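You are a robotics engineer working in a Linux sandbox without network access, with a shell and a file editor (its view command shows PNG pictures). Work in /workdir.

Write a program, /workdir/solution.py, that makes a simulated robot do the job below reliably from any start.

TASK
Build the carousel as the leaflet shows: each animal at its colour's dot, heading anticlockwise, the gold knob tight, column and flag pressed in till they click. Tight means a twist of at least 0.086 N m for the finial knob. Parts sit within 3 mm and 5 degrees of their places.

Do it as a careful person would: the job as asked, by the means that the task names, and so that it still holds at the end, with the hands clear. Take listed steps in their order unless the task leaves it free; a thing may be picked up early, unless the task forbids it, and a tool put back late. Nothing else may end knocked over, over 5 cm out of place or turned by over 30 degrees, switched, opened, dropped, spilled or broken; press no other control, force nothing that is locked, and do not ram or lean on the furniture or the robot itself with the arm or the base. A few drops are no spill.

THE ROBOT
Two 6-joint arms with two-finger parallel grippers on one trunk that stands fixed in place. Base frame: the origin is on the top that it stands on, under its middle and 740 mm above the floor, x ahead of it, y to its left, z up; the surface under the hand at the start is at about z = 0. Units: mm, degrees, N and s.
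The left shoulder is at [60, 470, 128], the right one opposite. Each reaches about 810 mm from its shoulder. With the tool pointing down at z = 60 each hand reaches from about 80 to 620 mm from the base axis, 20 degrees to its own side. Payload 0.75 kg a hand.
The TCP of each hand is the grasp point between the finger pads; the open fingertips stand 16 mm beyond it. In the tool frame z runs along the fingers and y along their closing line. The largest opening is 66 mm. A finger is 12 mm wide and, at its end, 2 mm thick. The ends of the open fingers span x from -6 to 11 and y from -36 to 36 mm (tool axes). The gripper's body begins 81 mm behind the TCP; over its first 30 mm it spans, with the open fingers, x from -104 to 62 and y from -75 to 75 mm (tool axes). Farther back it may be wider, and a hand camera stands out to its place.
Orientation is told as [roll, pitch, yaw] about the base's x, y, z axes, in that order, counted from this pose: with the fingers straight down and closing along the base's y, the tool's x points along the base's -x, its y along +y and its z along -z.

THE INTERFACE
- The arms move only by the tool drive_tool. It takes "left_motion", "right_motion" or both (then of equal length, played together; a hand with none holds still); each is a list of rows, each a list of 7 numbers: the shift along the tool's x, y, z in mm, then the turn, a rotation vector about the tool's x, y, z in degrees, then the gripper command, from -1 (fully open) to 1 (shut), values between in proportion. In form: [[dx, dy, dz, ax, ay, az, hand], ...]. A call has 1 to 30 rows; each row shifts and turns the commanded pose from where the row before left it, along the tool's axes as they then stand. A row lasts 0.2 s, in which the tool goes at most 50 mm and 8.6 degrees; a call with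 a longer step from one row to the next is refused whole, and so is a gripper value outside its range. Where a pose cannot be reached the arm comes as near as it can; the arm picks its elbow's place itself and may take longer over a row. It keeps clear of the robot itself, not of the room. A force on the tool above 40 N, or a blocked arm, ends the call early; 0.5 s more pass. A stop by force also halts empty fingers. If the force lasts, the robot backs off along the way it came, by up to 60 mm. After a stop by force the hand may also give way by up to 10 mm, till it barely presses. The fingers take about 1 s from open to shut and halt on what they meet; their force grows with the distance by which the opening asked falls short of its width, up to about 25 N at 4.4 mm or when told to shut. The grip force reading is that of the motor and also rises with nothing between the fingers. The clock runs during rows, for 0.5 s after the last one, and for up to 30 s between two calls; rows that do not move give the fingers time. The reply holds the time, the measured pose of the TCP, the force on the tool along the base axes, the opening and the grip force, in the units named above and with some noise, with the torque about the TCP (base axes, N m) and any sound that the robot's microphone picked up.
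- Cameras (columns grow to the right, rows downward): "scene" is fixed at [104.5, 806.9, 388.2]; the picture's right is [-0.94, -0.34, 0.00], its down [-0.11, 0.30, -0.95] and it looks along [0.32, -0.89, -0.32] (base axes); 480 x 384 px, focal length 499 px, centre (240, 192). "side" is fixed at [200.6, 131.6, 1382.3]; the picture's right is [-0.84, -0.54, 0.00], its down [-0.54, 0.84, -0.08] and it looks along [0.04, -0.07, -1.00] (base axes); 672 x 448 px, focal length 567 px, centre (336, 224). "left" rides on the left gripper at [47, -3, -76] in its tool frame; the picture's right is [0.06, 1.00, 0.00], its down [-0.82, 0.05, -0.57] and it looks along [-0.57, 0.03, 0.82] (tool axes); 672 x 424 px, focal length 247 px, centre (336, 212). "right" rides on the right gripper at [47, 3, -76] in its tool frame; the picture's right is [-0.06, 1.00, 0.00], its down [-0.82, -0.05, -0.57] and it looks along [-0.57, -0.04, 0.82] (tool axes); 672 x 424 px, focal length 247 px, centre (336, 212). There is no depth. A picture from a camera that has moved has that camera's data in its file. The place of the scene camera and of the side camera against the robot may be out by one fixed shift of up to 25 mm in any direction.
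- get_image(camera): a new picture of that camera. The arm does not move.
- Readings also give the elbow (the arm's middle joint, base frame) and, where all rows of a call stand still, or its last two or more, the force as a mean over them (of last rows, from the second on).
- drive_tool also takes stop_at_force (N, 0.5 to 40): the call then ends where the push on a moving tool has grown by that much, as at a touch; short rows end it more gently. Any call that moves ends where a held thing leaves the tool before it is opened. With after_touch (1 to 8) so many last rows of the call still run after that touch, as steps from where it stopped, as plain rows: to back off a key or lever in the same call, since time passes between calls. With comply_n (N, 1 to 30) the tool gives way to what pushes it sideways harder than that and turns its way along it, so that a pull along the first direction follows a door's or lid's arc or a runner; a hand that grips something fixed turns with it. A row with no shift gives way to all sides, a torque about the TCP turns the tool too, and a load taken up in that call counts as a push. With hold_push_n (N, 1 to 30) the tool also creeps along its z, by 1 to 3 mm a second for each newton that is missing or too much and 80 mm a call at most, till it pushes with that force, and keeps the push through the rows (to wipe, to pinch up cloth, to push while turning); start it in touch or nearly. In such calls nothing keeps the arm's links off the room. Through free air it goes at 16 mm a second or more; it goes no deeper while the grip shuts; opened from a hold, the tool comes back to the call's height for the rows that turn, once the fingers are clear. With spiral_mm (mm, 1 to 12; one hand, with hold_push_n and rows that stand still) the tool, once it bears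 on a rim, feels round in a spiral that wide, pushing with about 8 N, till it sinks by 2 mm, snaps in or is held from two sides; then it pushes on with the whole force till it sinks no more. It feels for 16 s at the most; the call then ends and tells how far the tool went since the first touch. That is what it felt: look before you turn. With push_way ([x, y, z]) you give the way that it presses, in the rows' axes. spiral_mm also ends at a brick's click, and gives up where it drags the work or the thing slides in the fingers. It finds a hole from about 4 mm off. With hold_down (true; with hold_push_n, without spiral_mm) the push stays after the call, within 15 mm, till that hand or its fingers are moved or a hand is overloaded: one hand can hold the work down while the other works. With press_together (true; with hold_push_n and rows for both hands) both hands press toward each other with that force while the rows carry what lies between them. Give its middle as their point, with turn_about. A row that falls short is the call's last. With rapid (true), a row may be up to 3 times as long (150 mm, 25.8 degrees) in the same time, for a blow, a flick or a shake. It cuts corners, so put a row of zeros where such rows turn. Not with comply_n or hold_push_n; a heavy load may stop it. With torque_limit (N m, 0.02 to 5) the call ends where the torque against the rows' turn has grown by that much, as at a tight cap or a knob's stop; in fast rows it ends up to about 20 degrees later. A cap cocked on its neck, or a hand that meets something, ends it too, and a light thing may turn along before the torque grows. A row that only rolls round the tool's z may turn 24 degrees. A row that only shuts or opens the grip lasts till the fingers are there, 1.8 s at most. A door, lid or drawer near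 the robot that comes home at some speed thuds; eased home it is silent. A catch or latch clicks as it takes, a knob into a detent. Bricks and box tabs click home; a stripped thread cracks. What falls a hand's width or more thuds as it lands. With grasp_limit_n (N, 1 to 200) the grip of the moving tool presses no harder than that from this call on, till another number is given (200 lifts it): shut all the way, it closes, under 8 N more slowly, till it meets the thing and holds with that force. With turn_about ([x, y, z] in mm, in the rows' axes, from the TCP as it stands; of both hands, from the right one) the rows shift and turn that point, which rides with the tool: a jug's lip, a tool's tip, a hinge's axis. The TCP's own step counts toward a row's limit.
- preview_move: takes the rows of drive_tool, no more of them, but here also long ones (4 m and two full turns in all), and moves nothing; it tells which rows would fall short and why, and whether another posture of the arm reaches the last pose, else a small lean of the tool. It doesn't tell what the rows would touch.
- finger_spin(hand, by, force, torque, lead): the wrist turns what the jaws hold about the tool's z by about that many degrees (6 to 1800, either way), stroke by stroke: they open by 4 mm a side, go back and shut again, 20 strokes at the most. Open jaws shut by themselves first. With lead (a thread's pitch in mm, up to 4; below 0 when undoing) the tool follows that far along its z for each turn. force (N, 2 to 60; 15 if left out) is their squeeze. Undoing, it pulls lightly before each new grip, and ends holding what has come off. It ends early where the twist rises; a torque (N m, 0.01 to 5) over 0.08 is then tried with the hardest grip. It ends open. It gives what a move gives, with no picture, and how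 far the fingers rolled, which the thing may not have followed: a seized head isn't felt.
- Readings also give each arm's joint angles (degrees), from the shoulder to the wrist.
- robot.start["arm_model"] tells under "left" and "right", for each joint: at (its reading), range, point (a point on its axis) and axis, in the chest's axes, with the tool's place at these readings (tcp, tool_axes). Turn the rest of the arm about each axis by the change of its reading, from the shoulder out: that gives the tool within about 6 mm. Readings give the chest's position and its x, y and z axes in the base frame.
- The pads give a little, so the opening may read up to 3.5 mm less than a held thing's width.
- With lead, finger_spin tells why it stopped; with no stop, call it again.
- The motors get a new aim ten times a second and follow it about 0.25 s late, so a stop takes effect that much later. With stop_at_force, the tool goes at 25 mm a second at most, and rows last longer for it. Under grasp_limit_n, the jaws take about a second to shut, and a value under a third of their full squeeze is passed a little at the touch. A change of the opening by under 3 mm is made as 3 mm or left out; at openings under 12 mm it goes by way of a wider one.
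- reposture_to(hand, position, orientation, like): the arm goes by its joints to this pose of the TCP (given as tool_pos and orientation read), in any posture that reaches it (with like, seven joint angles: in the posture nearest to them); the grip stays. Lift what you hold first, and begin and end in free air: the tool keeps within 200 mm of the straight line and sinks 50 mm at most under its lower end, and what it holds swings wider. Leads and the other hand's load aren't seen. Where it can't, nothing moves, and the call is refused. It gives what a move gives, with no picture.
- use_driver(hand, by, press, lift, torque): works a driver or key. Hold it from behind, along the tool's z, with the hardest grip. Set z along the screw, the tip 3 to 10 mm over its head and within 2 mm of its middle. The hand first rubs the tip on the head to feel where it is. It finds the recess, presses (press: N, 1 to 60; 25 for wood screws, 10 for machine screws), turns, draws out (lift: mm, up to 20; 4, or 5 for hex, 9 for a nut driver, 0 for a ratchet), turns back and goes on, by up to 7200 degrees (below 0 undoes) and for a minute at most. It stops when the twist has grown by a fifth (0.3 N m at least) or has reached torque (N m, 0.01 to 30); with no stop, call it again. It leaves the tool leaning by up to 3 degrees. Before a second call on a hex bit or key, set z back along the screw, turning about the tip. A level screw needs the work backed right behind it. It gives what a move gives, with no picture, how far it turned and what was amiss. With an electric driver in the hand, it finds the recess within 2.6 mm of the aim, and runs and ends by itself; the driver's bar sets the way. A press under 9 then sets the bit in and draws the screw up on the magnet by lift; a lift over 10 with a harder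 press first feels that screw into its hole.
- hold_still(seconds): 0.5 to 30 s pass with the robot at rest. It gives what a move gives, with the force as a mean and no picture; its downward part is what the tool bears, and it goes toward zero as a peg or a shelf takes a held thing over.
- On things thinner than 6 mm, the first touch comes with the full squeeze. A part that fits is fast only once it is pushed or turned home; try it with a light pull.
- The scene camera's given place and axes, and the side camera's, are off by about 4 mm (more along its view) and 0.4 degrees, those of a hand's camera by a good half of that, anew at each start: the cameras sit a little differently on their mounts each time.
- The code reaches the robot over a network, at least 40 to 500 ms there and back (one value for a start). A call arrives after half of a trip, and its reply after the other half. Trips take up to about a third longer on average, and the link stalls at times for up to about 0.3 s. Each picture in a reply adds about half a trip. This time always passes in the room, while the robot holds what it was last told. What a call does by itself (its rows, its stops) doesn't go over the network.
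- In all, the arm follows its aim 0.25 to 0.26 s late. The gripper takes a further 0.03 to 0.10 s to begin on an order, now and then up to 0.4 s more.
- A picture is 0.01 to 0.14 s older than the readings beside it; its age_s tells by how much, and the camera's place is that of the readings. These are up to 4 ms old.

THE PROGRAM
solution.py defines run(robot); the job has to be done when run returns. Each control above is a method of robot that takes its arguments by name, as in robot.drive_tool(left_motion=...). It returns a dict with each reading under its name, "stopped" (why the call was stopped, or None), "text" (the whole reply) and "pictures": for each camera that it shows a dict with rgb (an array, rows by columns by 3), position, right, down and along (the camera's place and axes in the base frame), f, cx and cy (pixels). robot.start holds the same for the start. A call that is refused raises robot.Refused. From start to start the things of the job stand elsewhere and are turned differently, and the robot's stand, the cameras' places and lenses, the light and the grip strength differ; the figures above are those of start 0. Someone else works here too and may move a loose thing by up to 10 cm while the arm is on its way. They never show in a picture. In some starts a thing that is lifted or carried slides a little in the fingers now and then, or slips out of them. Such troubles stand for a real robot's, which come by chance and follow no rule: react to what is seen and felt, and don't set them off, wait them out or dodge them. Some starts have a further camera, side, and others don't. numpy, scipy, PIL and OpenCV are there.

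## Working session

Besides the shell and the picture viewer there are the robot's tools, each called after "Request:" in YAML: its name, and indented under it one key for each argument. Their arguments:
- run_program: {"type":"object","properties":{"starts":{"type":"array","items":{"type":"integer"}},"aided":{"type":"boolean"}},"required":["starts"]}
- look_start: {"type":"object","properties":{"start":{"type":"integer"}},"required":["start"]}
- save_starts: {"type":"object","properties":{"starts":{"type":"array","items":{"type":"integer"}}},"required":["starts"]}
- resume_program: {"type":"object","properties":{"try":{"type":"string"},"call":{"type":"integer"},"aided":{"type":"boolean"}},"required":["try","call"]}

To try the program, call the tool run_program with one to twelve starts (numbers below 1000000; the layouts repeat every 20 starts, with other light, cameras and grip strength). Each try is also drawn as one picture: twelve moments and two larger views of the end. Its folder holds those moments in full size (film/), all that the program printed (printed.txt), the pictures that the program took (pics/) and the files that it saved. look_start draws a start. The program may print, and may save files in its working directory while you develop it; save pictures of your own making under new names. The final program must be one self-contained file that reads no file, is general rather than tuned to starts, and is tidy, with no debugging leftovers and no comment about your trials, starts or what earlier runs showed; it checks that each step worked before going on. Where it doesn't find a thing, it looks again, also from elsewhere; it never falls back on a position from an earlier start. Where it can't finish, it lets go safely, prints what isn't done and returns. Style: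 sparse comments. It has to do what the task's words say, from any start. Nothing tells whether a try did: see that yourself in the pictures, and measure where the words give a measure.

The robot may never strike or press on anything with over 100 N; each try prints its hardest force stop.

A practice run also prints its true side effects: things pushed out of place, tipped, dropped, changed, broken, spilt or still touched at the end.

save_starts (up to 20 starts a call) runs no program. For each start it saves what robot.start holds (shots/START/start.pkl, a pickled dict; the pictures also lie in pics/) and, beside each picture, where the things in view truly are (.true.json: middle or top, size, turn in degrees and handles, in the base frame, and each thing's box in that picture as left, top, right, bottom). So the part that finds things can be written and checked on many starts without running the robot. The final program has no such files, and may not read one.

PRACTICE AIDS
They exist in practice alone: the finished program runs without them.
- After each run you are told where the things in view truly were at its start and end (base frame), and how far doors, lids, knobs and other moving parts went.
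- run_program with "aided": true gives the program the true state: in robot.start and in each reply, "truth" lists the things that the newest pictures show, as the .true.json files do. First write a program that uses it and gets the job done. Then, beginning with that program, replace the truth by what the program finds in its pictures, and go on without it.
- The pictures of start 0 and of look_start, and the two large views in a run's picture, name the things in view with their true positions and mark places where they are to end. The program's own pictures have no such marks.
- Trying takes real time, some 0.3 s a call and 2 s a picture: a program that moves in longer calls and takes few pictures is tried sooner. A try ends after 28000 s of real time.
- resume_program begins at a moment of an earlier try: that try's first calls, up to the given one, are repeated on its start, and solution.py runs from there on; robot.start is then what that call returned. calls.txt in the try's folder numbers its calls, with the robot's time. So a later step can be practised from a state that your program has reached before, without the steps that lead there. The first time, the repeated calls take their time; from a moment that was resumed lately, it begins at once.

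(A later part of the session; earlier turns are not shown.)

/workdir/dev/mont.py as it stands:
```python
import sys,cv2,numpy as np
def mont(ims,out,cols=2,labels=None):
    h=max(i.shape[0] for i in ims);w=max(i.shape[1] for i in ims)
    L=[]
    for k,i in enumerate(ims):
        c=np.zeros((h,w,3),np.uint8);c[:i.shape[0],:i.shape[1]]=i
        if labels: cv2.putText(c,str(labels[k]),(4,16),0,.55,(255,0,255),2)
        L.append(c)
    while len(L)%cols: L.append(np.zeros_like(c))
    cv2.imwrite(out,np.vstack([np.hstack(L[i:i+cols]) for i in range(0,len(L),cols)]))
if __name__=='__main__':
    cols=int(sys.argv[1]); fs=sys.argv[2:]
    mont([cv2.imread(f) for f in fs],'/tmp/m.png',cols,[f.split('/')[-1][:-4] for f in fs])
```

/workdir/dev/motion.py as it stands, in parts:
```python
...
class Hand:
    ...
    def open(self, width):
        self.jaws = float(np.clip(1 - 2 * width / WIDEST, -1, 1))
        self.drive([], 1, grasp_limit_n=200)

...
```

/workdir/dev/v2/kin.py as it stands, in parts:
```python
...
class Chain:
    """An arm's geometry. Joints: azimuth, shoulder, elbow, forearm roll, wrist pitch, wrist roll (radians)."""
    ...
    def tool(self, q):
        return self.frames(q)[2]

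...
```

```bash
cd /workdir/runs
for r in 3 5 10; do echo "== $r"; sed -n '/checkpoint.*in knob/,/plan/p' 016_start$r/out.txt | grep -v "see #.*True\|column False" | awk '/TRUE knob/{k=$0; next} /TRUE plinth/{print p, k, $0; p=""; next} /stroke|nudge/{p=$0; next} {print}' | sed 's/   TRUE//g; s/\.0//g; s/tilt 0//g; s/  */ /g' | cut -c1-170 | head -36; done
```

```text
== 3
== checkpoint 454 in knob t=638 real 883
 stroke True rolled 133 twist -01 02 [-1.1 0.5 3.3] knob [346, 40, 182] yaw 113 plinth [346, 40, 20] yaw 75 
 regrip [-0.32 -0.5 -1.34] knob over 5 tilt 2
 opening 28.8 [-0.78 -05 1.2 ]
 stroke True rolled 270 twist 02 03 [ 1.6 -3.7 -0.1] knob [343, 41, 181] yaw -169 plinth [343, 40, 20] yaw 73 
 regrip [-1.58 -4.46 -1.84] knob over 3.6 tilt 1.7
 opening 28.4 [-0.53 -0.1 1.13]
 stroke True rolled 271 twist 04 06 [ 2.1 -4.2 3.9] knob [340, 37, 179] yaw -81 plinth [340, 36, 20] yaw 72 
 regrip [-0.7 -0.15 -2.2 ] knob over 1.8 tilt 1.8
 opening 27.3 [-0.11 0.47 1.53]
 stroke True rolled 270 twist 04 02 [-2.2 1.8 -4. ] knob [336, 38, 178] yaw 8 plinth [336, 38, 20] yaw 69 
 regrip [ 6.84 -0.9 -1.58] knob over 0.8 tilt 2
 opening 28.6 [-0.61 -0.4 0.47]
 #504 ['stopped in row 21 (left hand): the torque grew by the amount asked; the commanded pose is now the measured one']
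 stroke False rolled 255 twist 02 -0.10 [ 0.1 -1.2 0.9] knob [343, 37, 177] yaw -110 plinth [343, 37, 20] yaw 77 
 nudge 254.9 twist 06 [ 1.8 -1.1 0.7] knob [343, 37, 177] yaw -110 plinth [343, 37, 20] yaw 77 
 nudge 255.7 twist 0.19 [ 0.9 -0.6 0.4] knob [343, 37, 177] yaw -110 plinth [343, 37, 20] yaw 77 
 nudge 256.7 twist 0.18 [ 0.2 -0.8 -0.4] knob [343, 37, 177] yaw -110 plinth [343, 37, 20] yaw 77 
 nudge 257.6 twist 0.19 [ 0.5 -1. -0.8] knob [343, 37, 177] yaw -110 plinth [343, 37, 20] yaw 77 
 nudge 258.6 twist 0.17 [-1.4 1.6 -2.3] knob [343, 37, 177] yaw -110 plinth [343, 37, 20] yaw 77 
 nudge 259.7 twist 0.18 [-1.6 1.9 -4.5] knob [342, 37, 177] yaw -110 plinth [342, 37, 20] yaw 77 
 nudge 260.8 twist 0.19 [-2.5 3.8 -3.8] knob [342, 37, 177] yaw -110 plinth [342, 37, 20] yaw 76 
 nudge 261.5 twist 0.20 [-1.6 2.2 -4.3] knob [342, 37, 177] yaw -111 plinth [342, 37, 20] yaw 76 
 nudge 262.7 twist 0.14 [-3.9 4.8 -6.5] knob [342, 37, 177] yaw -111 plinth [342, 37, 20] yaw 76 
 nudge 263.8 twist 0.22 [ 0. -0.3 -0.6] knob [342, 37, 177] yaw -111 plinth [342, 37, 20] yaw 76 
 nudge 264.5 twist 0.20 [ 0.2 -0.3 -0.7] knob [342, 37, 177] yaw -111 plinth [342, 37, 20] yaw 76 
 nudge 265.7 twist 0.22 [-0.7 -0.4 -1.6] knob [342, 37, 177] yaw -112 plinth [342, 37, 20] yaw 76 
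 nudge 266.4 twist 0.23 [ 1.1 -0.4 -0.3] knob [341, 37, 177] yaw -112 plinth [342, 37, 20] yaw 76 
 nudge 267.5 twist 0.20 [-1.4 1.1 -3.3] knob [341, 37, 177] yaw -112 plinth [341, 37, 20] yaw 76 
 misfit [-0.16 -09 0.28] [0.21 0.65 0. ]
== checkpoint 523 done knob t=779 real 1082
plan flag right fetch True [343.1 37.44 181.38] lean 20 t=779
== 5
== checkpoint 223 in knob t=352 real 490
 stroke True rolled 139 twist 05 00 [-0.2 -3.5 -1.8] knob [243, 83, 184] yaw 1 tilt 1 plinth [242, 80, 22] yaw -22 tilt 1
 regrip [-6.32 -0.22 1.84] knob over 5.1 tilt 6.2
 opening 27.9 [-1.17 -0.24 -4.67]
 stroke True rolled 270 twist 05 03 [-1.2 3.7 1.2] knob [242, 82, 181] yaw 92 plinth [242, 82, 20] yaw -23 
 see #243 r knob False 35 0.43 [0. 0. 0.] [0. 0. 0.] chi -1
 regrip [ 03 -0.5 -5.45] knob over 4 tilt 6.4
 opening 28.2 [-0.95 -0.72 -0.33]
 stroke True rolled 270 twist 03 01 [-2.1 2.9 -0.1] knob [242, 83, 179] yaw -180 plinth [242, 84, 20] yaw -25 
 regrip [ 0.35 -0.21 -5.69] knob over 2.3 tilt 6.4
 opening 28.2 [-0.63 -0.33 0.29]
 stroke True rolled 270 twist 0.10 08 [-2.1 1.7 -1. ] knob [238, 85, 178] yaw -90 plinth [238, 85, 20] yaw -27 
 regrip [ 0.22 -0.68 -3.82] knob over 1 tilt 6.2
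 opening 28.2 [-0.91 -0.67 -0.55]
 #274 ['stopped in row 30 (left hand): the torque grew by the amount asked; the commanded pose is now the measured one']
 stroke False rolled 151 twist 04 -0.14 [0.4 1.2 0.2] knob [236, 87, 177] yaw 122 plinth [236, 87, 20] yaw -28 
 nudge 151.2 twist 00 [-1.2 1.9 0.5] knob [236, 87, 177] yaw 122 plinth [236, 87, 20] yaw -28 
 nudge 151.3 twist 0.13 [ 0.3 -1.3 0.7] knob [236, 87, 177] yaw 122 plinth [236, 87, 20] yaw -28 
 nudge 152.9 twist 0.11 [ 0.6 -0.8 2. ] knob [236, 87, 177] yaw 122 plinth [236, 87, 20] yaw -28 
 nudge 153.5 twist 0.20 [ 0.4 -1. 2.1] knob [236, 87, 177] yaw 122 plinth [236, 87, 20] yaw -28 
 nudge 154.5 twist 0.20 [ 0.5 -0.1 0.4] knob [236, 87, 177] yaw 121 plinth [236, 87, 20] yaw -28 
 nudge 155.1 twist 0.22 [ 0.3 -1.6 1. ] knob [236, 87, 177] yaw 121 plinth [236, 87, 20] yaw -28 
 nudge 156.1 twist 0.19 [-0.2 -0.5 1. ] knob [236, 87, 177] yaw 121 plinth [236, 87, 20] yaw -28 
 nudge 157.1 twist 0.21 [-0.7 -0.5 0.8] knob [236, 87, 177] yaw 121 plinth [236, 87, 20] yaw -28 
 nudge 158.1 twist 0.18 [-0.7 -0.5 1. ] knob [236, 87, 177] yaw 121 plinth [236, 87, 20] yaw -28 
 nudge 159.2 twist 0.24 [-0.3 -0.4 0.6] knob [236, 87, 177] yaw 121 plinth [236, 87, 20] yaw -28 
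 nudge 160.1 twist 0.25 [-0.3 -0.2 0. ] knob [236, 87, 177] yaw 120 plinth [236, 87, 20] yaw -28 
 nudge 161.3 twist 0.19 [ 1. -0.2 0.8] knob [236, 87, 177] yaw 120 plinth [236, 87, 20] yaw -28 
 nudge 162.2 twist 0.26 [0.6 0. 1.5] knob [236, 87, 177] yaw 120 plinth [236, 87, 20] yaw -28 
 nudge 163.5 twist 0.22 [-1.4 -1. 1.6] knob [236, 87, 177] yaw 120 plinth [236, 87, 20] yaw -28 
 see #292 r knob False 68 0.38 [0. 0. 0.] [0. 0. 0.] chi -1
 misfit [-01 -08 -0.75] [-0.21 -0.49 -0. ]
== checkpoint 293 done knob t=484 real 680
plan flag right fetch True [234.19 87.58 181.22] lean 20 t=484
== 10
== checkpoint 197 in knob t=393 real 540
 stroke True rolled 145 twist -02 03 [ 1.1 0.5 -1.8] knob [248, -55, 182] yaw 39 plinth [248, -55, 20] yaw -16 
 regrip [ 0.6 -2.38 1.63] knob over 4.4 tilt 2.3
 opening 27.8 [-0.1 0.94 0.69]
 stroke True rolled 270 twist 05 04 [ 1.6 3.2 -0.2] knob [247, -55, 182] yaw 131 tilt 1 plinth [245, -56, 21] yaw -25 
 regrip [-4.59 -5.47 -0.95] knob over 3.6 tilt 2.6
 opening 29.3 [ 0.11 0.21 -1.37]
 stroke True rolled 269 twist 04 02 [ 3.2 3.1 -0.2] knob [240, -64, 180] yaw -8 plinth [240, -64, 20] yaw -24 
 regrip [ 1.61 -1.52 -6.63] knob over 2.1 tilt 2.5
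 opening 28 [ 0.43 0.46 -0.19]
 stroke True rolled 270 twist 02 01 [3.1 4.3 0. ] knob [240, -63, 179] yaw 86 plinth [240, -63, 20] yaw -24 
 regrip [ 0.78 -0.1 -4.64] knob over 0.8 tilt 2
 opening 27.8 [-0.24 0.84 -0.15]
 stroke True rolled 270 twist 02 05 [1.2 3.1 3.5] knob [240, -63, 177] yaw 177 plinth [240, -63, 20] yaw -24 
 regrip [ 08 -1.33 -5.17] knob over -0.8 tilt 2
 opening 27.8 [ 0.45 0.82 -1.51]
 #259 ['stopped in row 16 (right hand): the held thing left the tool; the commanded pose is now the measured one']
TROUBLE the knob slipped out
 see #262 r plinth False 107 02 [0. 0. 0.] [0. 0. 0.] chi -1
 see #262 r turtle False 79 0.38 [0. 0. 0.] [0. 0. 0.] chi -1
 see #262 r pole False 64 0.25 [0. 0. 0.] [0. 0. 0.] chi -1
 see #262 r pole False 64 0 [0. 0. 0.] [0. 0. 0.] chi -1
 spot #262 knob True [233.21 -47.81 175.96] yaw -4 tilt 3 [(18, 0.56), (10, 0), (28, 0.18), (9, 0), (17, 0), (34, 09), (21, 0.67), (25, 0.88), (10, 0), (11, 0), (10, 0), 
 see #264 r plinth False 29 0.14 [0. 0. 0.] [0. 0. 0.] chi -1
 see #264 r pole False 51 0.27 [0. 0. 0.] [0. 0. 0.] chi -1
plan knob right fetch True [237.96 -64.76 165.24] lean 0 t=568
```

```bash
cd /workdir/dev; export OMP_NUM_THREADS=1; cat > cl.py <<'E'
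"cl.py RUN n0 n1: tool position, joints, lag per drive call"
from off import *
import glob
run=sorted(glob.glob('../runs/%s*'%sys.argv[1]),key=len)[0]; S=pickle.load(open('../shots/0/start.pkl','rb'))
C={h:Chain(S['arm_model'][h],np.array([0,0,128.])) for h in('left','right')}
np.set_printoptions(precision=1,floatmode='fixed',sign=' ')
for n,h,c,q,F,t,ok in pickle.load(open(run+'/calls.pkl','rb')):
    if int(sys.argv[2])<=n<=int(sys.argv[3]): print(n,h[0],C[h].tool(q)[:3,3],'q',np.degrees(q),'lag',np.degrees(c-q),'F',F)
E
python3 cl.py 016_start5 222 256; python3 cl.py 016_start3 466 503 | cut -c1-150
```

```text
222 l [ 245.6   83.7  190.3] q [-62.2  21.1  73.7  -4.6  79.7  -4.0] lag [-0.1 -1.1  0.5 -0.5 -0.5  0.2] F [ 3.0 -4.8  1.3]
223 l [ 245.4   84.0  188.9] q [-62.2  20.9  74.1  -4.6  79.2  -4.0] lag [-0.1 -0.9  0.4 -0.5 -0.5  0.3] F [ 2.9 -4.9  5.3]
224 l [ 246.0   84.3  188.7] q [-62.1  20.7  74.6  -4.7  78.7   6.1] lag [-0.2 -0.6 -0.0 -0.4  0.1  0.2] F [ 2.6 -3.5  4.4]
225 l [ 243.6   82.8  189.2] q [-62.4  20.6  74.6  -4.8  78.6 134.6] lag [ 0.1 -0.5  0.1 -0.2  0.0  0.6] F [-0.2 -3.5 -1.8]
226 l [ 243.7   82.6  189.1] q [-62.5  20.6  74.6  -4.8  78.5 134.6] lag [ 0.1 -1.3  0.3 -0.5 -0.2  0.2] F [ 1.8 -6.1 -1.4]
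227 l [ 243.2   82.5  189.2] q [-62.5  20.6  74.6  -4.8  78.5 134.6] lag [ 0.2 -1.2  0.3 -0.5 -0.2  0.2] F [ 1.7 -4.0  0.4]
229 l [ 243.4   83.4  189.4] q [ -62.3   20.4   74.8   -5.0   78.4 -134.5] lag [-0.0 -1.0  0.0 -0.2 -0.1 -0.3] F [ 3.3 -5.9  1.7]
232 l [ 237.8   86.7  192.2] q [ -62.8   19.5   75.6   -4.9   78.8 -135.3] lag [-0.3 -1.5  0.5 -0.2 -0.1 -0.1] F [ 2.7 -6.0  1.0]
233 l [ 236.5   84.2  193.6] q [ -63.2   19.4   75.4   -4.8   78.5 -135.5] lag [-0.2 -0.3 -0.3 -0.2 -0.5  0.0] F [-1.1  3.2 -1.0]
234 l [ 237.1   84.2  195.8] q [ -63.2   19.4   75.0   -4.6   78.9 -135.6] lag [ 0.1 -0.0  0.1 -0.5 -0.2  0.2] F [-1.4  4.7 -2.1]
235 l [ 238.2   84.5  196.0] q [ -63.0   19.4   74.9   -4.8   78.9 -135.6] lag [-0.1 -0.1  0.2 -0.4 -0.3  0.2] F [ 0.0  1.4 -0.1]
236 l [ 238.4   84.4  196.0] q [ -63.0   19.5   74.9   -4.8   78.9 -125.7] lag [-0.1 -0.1  0.2 -0.3 -0.2  0.3] F [ 0.0 -0.9  0.8]
238 l [ 235.9   84.5  195.3] q [-63.3  19.5  75.0  -4.8  79.1 134.7] lag [ 0.2 -0.0  0.3 -0.3 -0.8  0.6] F [-1.2  3.7  1.2]
239 l [ 235.8   84.7  195.4] q [-63.2  19.5  75.0  -4.8  79.2 135.2] lag [-0.1 -0.8  0.3 -0.3 -0.4 -0.3] F [ 1.3 -1.3 -1.5]
240 l [ 235.9   84.5  195.5] q [-63.2  19.4  75.0  -4.9  79.1 135.1] lag [-0.1 -0.8  0.3 -0.2 -0.4 -0.3] F [ 1.4 -3.9  0.9]
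242 l [ 236.0   85.0  195.4] q [ -63.3   19.3   75.2   -4.6   78.9 -134.9] lag [ 0.0 -0.6  0.1 -0.5 -0.2 -0.4] F [ 2.2 -2.4  0.5]
245 l [ 235.3   86.6  188.8] q [ -63.4   19.2   76.5   -4.5   77.9 -134.8] lag [-0.1 -0.1  0.4 -0.4 -0.6 -0.0] F [ 2.1 -2.6  1.6]
246 l [ 235.5   86.3  189.5] q [ -63.3   19.3   76.3   -4.5   78.1 -134.9] lag [ 0.2 -0.1 -0.2 -0.4 -0.3 -0.1] F [-1.9  2.1 -2.0]
247 l [ 237.2   86.5  190.3] q [ -63.2   19.3   76.1   -4.4   78.2 -134.8] lag [ 0.0 -0.2 -0.0 -0.5 -0.4 -0.2] F [-1.5  1.2  0.5]
248 l [ 237.3   86.6  190.5] q [ -63.1   19.3   76.1   -4.4   78.1 -125.4] lag [-0.0 -0.1 -0.1 -0.5 -0.4  0.4] F [ 0.0  0.4  0.2]
250 l [ 235.8   85.9  191.4] q [-63.3  19.3  75.9  -4.6  78.4 135.0] lag [ 0.1 -0.1  0.4 -0.3 -0.9  0.4] F [-2.1  2.9 -0.1]
251 l [ 235.7   86.1  191.5] q [-63.3  19.3  75.9  -4.6  78.5 135.1] lag [-0.0 -0.7  0.1 -0.3 -0.4  0.0] F [-1.5  1.6 -4.8]
252 l [ 235.6   86.4  192.2] q [-63.3  19.2  75.9  -4.6  78.6 135.2] lag [-0.0 -0.7  0.1 -0.3 -0.5 -0.1] F [ 0.2  0.5 -3.0]
254 l [ 236.2   86.2  194.3] q [ -63.2   19.2   75.6   -4.5   78.7 -134.9] lag [-0.0 -0.6  0.4 -0.4 -0.7 -0.2] F [ 0.1 -0.5 -1.2]
467 l [ 342.9   41.2  187.4] q [-55.6  44.0  38.6  -2.5  96.4 134.8] lag [ 0.2 -0.6  0.7 -0.4 -0.7  0.7] F [ 1.6 -3.7 -0.1]
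468 l [ 342.1   41.6  187.2] q [-55.6  43.9  38.8  -2.6  96.4 134.8] lag [ 0.1 -0.4 -0.2 -0.2  0.1 -0.0] F [-3.1  3.1 -7.1]
469 l [ 342.0   43.2  187.5] q [-55.6  44.2  38.3  -2.4  97.3 134.5] lag [ 0.1 -0.6  0.3 -0.4 -0.8  0.4] F [-2.4  4.3 -6.9]
471 l [ 342.3   41.2  189.9] q [ -55.6   44.1   37.9   -2.6   97.0 -134.6] lag [ 0.1 -0.6  0.7 -0.2 -0.6 -0.1] F [ 2.3 -3.7  3.1]
474 l [ 338.4   38.2  191.0] q [ -56.2   44.6   36.8   -2.6   97.9 -135.5] lag [ 0.0  0.4  0.1 -0.3 -0.4  0.3] F [-5.3  8.6 -5.0]
475 l [ 338.9   37.4  188.6] q [ -56.2   44.7   37.1   -2.6   97.5 -135.5] lag [ 0.3  0.3  0.8 -0.5 -0.7  0.8] F [ 1.0 -1.2  2.0]
476 l [ 340.1   37.3  186.8] q [ -56.0   44.9   37.1   -2.8   97.4 -135.4] lag [ 0.1  0.0  0.8 -0.3 -0.6  0.7] F [-1.3  2.3  0.8]
477 l [ 340.1   37.1  186.6] q [ -56.1   44.9   37.1   -2.7   97.3 -125.7] lag [ 0.2  0.1  0.8 -0.3 -0.5  1.0] F [-2.2  3.7  0.8]
479 l [ 340.2   37.2  184.3] q [-56.0  45.2  37.1  -2.8  97.4 135.3] lag [ 0.1 -0.3  1.2 -0.3 -0.9  0.7] F [ 2.1 -4.2  3.9]
480 l [ 339.5   37.7  184.6] q [-56.0  45.2  37.0  -2.9  97.7 135.4] lag [ 0.2 -0.5  0.4 -0.3 -0.7  0.4] F [ -6.2   8.8 -10.2]
481 l [ 339.5   37.5  184.8] q [-56.0  45.2  37.0  -2.9  97.6 135.4] lag [ 0.1 -0.5  0.4 -0.2 -0.7  0.4] F [-1.5  0.4 -0.5]
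483 l [ 340.6   37.5  188.5] q [ -55.9   45.2   36.2   -2.9   98.1 -134.6] lag [ 0.0 -0.5  1.2 -0.2 -1.1 -0.0] F [ 1.9 -2.8  1.5]
486 l [ 339.6   37.5  186.9] q [ -56.0   45.2   36.6   -3.0   98.0 -134.7] lag [-0.1 -1.7  1.6 -0.3 -1.2  0.3] F [ 4.5 -6.1  2.1]
487 l [ 338.7   37.9  184.0] q [ -56.0   45.2   37.1   -3.1   97.8 -134.8] lag [-0.1 -2.0  1.5 -0.2 -1.3  0.3] F [ 6.2 -9.3  1.9]
488 l [ 338.0   37.5  184.5] q [ -56.1   45.1   37.2   -3.0   97.7 -134.9] lag [-0.1 -2.2  1.7 -0.2 -1.5  0.4] F [ 5.7 -9.4  2.6]
489 l [ 338.5   37.2  184.6] q [ -56.1   44.9   37.6   -3.0   97.1 -134.8] lag [-0.1 -1.9  1.2 -0.2 -0.8  0.4] F [ 2.3 -1.4 -0.9]
490 l [ 338.2   37.3  184.6] q [ -56.1   44.8   37.8   -2.9   97.0 -125.1] lag [-0.0 -1.8  1.0 -0.3 -0.8  0.6] F [ 3.3 -5.4  0.5]
492 l [ 336.7   38.6  185.1] q [-56.2  44.6  38.0  -2.9  97.4 135.1] lag [ 0.0 -1.7  1.2 -0.2 -1.4  0.5] F [-2.2  1.8 -4.0]
493 l [ 336.6   38.6  185.0] q [-56.2  44.6  38.0  -2.9  97.4 135.5] lag [ 0.1 -1.0  1.0 -0.3 -1.0  0.1] F [-2.6  3.7 -2.2]
494 l [ 336.7   39.1  185.0] q [-56.2  44.6  37.9  -2.9  97.5 135.5] lag [ 0.1 -1.0  1.0 -0.3 -1.2  0.0] F [-2.7  4.5 -8.5]
496 l [ 336.2   38.0  186.6] q [ -56.2   44.6   37.7   -3.2   97.5 -134.8] lag [ 0.1 -1.0  1.2 -0.0 -1.1 -0.1] F [ 2.3 -3.8  0.2]
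499 l [ 342.2   37.6  190.0] q [ -55.6   45.6   35.3   -3.4   98.6 -134.2] lag [ 0.2  0.2  1.2 -0.2 -1.3  0.4] F [-6.4  8.8 -3.8]
500 l [ 342.3   37.7  185.1] q [ -55.6   45.6   36.2   -3.4   98.0 -134.5] lag [-0.2  0.2  1.5 -0.0 -1.3  0.1] F [ 1.4 -1.6  3.4]
501 l [ 342.6   37.8  184.8] q [ -55.6   45.6   36.2   -3.2   97.9 -134.6] lag [-0.2  0.2  1.4 -0.2 -1.2  0.2] F [-2.0  4.9  0.3]
502 l [ 342.7   37.8  184.7] q [ -55.7   45.6   36.2   -2.9   97.9 -125.0] lag [-0.1  0.2  1.5 -0.4 -1.2  0.6] F [-0.2  1.3  2.2]
```

```bash
cd /workdir; ls -la dev; wc -l dev/*.py | tail -50; ls
```

```text
total 376
drwxr-xr-x 3 agent agent  4096 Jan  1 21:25 .
drwxr-xr-x 7 agent agent  4096 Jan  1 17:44 ..
-rw-r--r-- 1 agent agent   288 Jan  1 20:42 brief.sh
-rw-r--r-- 1 agent agent   332 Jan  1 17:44 build.py
-rw-r--r-- 1 agent agent   527 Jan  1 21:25 cl.py
-rw-r--r-- 1 agent agent   860 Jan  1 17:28 d1.py
-rw-r--r-- 1 agent agent   717 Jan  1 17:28 d2.py
-rw-r--r-- 1 agent agent  1191 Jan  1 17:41 d3.py
-rw-r--r-- 1 agent agent  4941 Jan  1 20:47 devlog.py
-rw-r--r-- 1 agent agent  2836 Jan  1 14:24 explore_base.py
-rw-r--r-- 1 agent agent   636 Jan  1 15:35 g1.py
-rw-r--r-- 1 agent agent   302 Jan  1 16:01 g2.py
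-rw-r--r-- 1 agent agent   438 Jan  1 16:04 g3.py
-rw-r--r-- 1 agent agent   558 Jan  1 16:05 g4.py
-rw-r--r-- 1 agent agent  9176 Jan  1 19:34 geom.py
-rw-r--r-- 1 agent agent   888 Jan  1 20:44 ins.py
-rw-r--r-- 1 agent agent   739 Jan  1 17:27 k1.py
-rw-r--r-- 1 agent agent   412 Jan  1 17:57 k2.py
-rw-r--r-- 1 agent agent  1042 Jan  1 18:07 k3.py
-rw-r--r-- 1 agent agent   591 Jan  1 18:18 k4.py
-rw-r--r-- 1 agent agent   602 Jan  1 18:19 k5.py
-rw-r--r-- 1 agent agent   970 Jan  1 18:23 k6.py
-rw-r--r-- 1 agent agent   353 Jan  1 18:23 k7.py
-rw-r--r-- 1 agent agent   422 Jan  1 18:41 k8.py
-rw-r--r-- 1 agent agent  1140 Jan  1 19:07 k9.py
-rw-r--r-- 1 agent agent  2138 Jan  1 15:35 kin.py
-rw-r--r-- 1 agent agent  2276 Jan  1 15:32 kin1.py
-rw-r--r-- 1 agent agent   680 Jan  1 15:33 kin2.py
-rw-r--r-- 1 agent agent  9565 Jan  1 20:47 kit.py
-rw-r--r-- 1 agent agent  5844 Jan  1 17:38 kit_v1.py
-rw-r--r-- 1 agent agent 10282 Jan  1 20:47 mock.py
-rw-r--r-- 1 agent agent   630 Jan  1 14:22 mont.py
-rw-r--r-- 1 agent agent 16678 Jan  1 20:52 motion.py
-rw-r--r-- 1 agent agent 14118 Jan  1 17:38 motion_v1.py
-rw-r--r-- 1 agent agent  3792 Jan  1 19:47 off.py
-rw-r--r-- 1 agent agent   881 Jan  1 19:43 ov.py
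-rw-r--r-- 1 agent agent  2629 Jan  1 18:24 p1.py
-rw-r--r-- 1 agent agent   663 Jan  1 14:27 pl1.py
-rw-r--r-- 1 agent agent  3159 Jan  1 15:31 pl2.py
-rw-r--r-- 1 agent agent  1662 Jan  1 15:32 pl3.py
-rw-r--r-- 1 agent agent  5810 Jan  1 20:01 plan.py
-rw-r--r-- 1 agent agent  4079 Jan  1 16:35 refine.py
-rw-r--r-- 1 agent agent  1084 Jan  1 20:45 rend.py
-rw-r--r-- 1 agent agent  8210 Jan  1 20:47 sight.py
-rw-r--r-- 1 agent agent  4034 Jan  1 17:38 sight_v1.py
-rw-r--r-- 1 agent agent 22907 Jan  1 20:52 task.py
drwxr-xr-x 2 agent agent  4096 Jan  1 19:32 v2
-rw-r--r-- 1 agent agent  4037 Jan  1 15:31 vis0.py
-rw-r--r-- 1 agent agent 15347 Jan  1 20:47 world.py
-rw-r--r-- 1 agent agent 15021 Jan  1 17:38 world_v1.py
-rw-r--r-- 1 agent agent  3056 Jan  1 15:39 x1.py
-rw-r--r-- 1 agent agent  3480 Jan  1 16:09 x2.py
-rw-r--r-- 1 agent agent  1346 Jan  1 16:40 x3.py
-rw-r--r-- 1 agent agent   281 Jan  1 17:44 x4.py
-rw-r--r-- 1 agent agent  1077 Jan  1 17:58 x5.py
-rw-r--r-- 1 agent agent  1552 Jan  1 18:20 x6.py
-rw-r--r-- 1 agent agent  1180 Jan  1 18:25 x7.py
-rw-r--r-- 1 agent agent  4580 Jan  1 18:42 x8.py
-rw-r--r-- 1 agent agent   530 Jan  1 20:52 x9.py
-rw-r--r-- 1 agent agent   135 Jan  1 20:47 xm.py
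-rw-r--r-- 1 agent agent   702 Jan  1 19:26 z1.py
-rw-r--r-- 1 agent agent  2024 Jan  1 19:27 z2.py
-rw-r--r-- 1 agent agent   687 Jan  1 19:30 z3.py
-rw-r--r-- 1 agent agent   690 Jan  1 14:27 zoom.py
   253 dev/geom.py
    16 dev/ins.py
    13 dev/k1.py
     7 dev/k2.py
    18 dev/k3.py
    13 dev/k4.py
    12 dev/k5.py
    14 dev/k6.py
     9 dev/k7.py
     7 dev/k8.py
    18 dev/k9.py
    45 dev/kin.py
    41 dev/kin1.py
    14 dev/kin2.py
   186 dev/kit.py
   124 dev/kit_v1.py
   129 dev/mock.py
    13 dev/mont.py
   365 dev/motion.py
   316 dev/motion_v1.py
    68 dev/off.py
    17 dev/ov.py
    41 dev/p1.py
    14 dev/pl1.py
    60 dev/pl2.py
    36 dev/pl3.py
   114 dev/plan.py
    64 dev/refine.py
    13 dev/rend.py
   170 dev/sight.py
    92 dev/sight_v1.py
   501 dev/task.py
    73 dev/vis0.py
   361 dev/world.py
   348 dev/world_v1.py
    51 dev/x1.py
    57 dev/x2.py
    27 dev/x3.py
     9 dev/x4.py
    18 dev/x5.py
    26 dev/x6.py
    21 dev/x7.py
    85 dev/x8.py
    14 dev/x9.py
     3 dev/xm.py
    11 dev/z1.py
    29 dev/z2.py
    13 dev/z3.py
    12 dev/zoom.py
  4195 total
dev
pics
runs
shots
solution.py
start0
```

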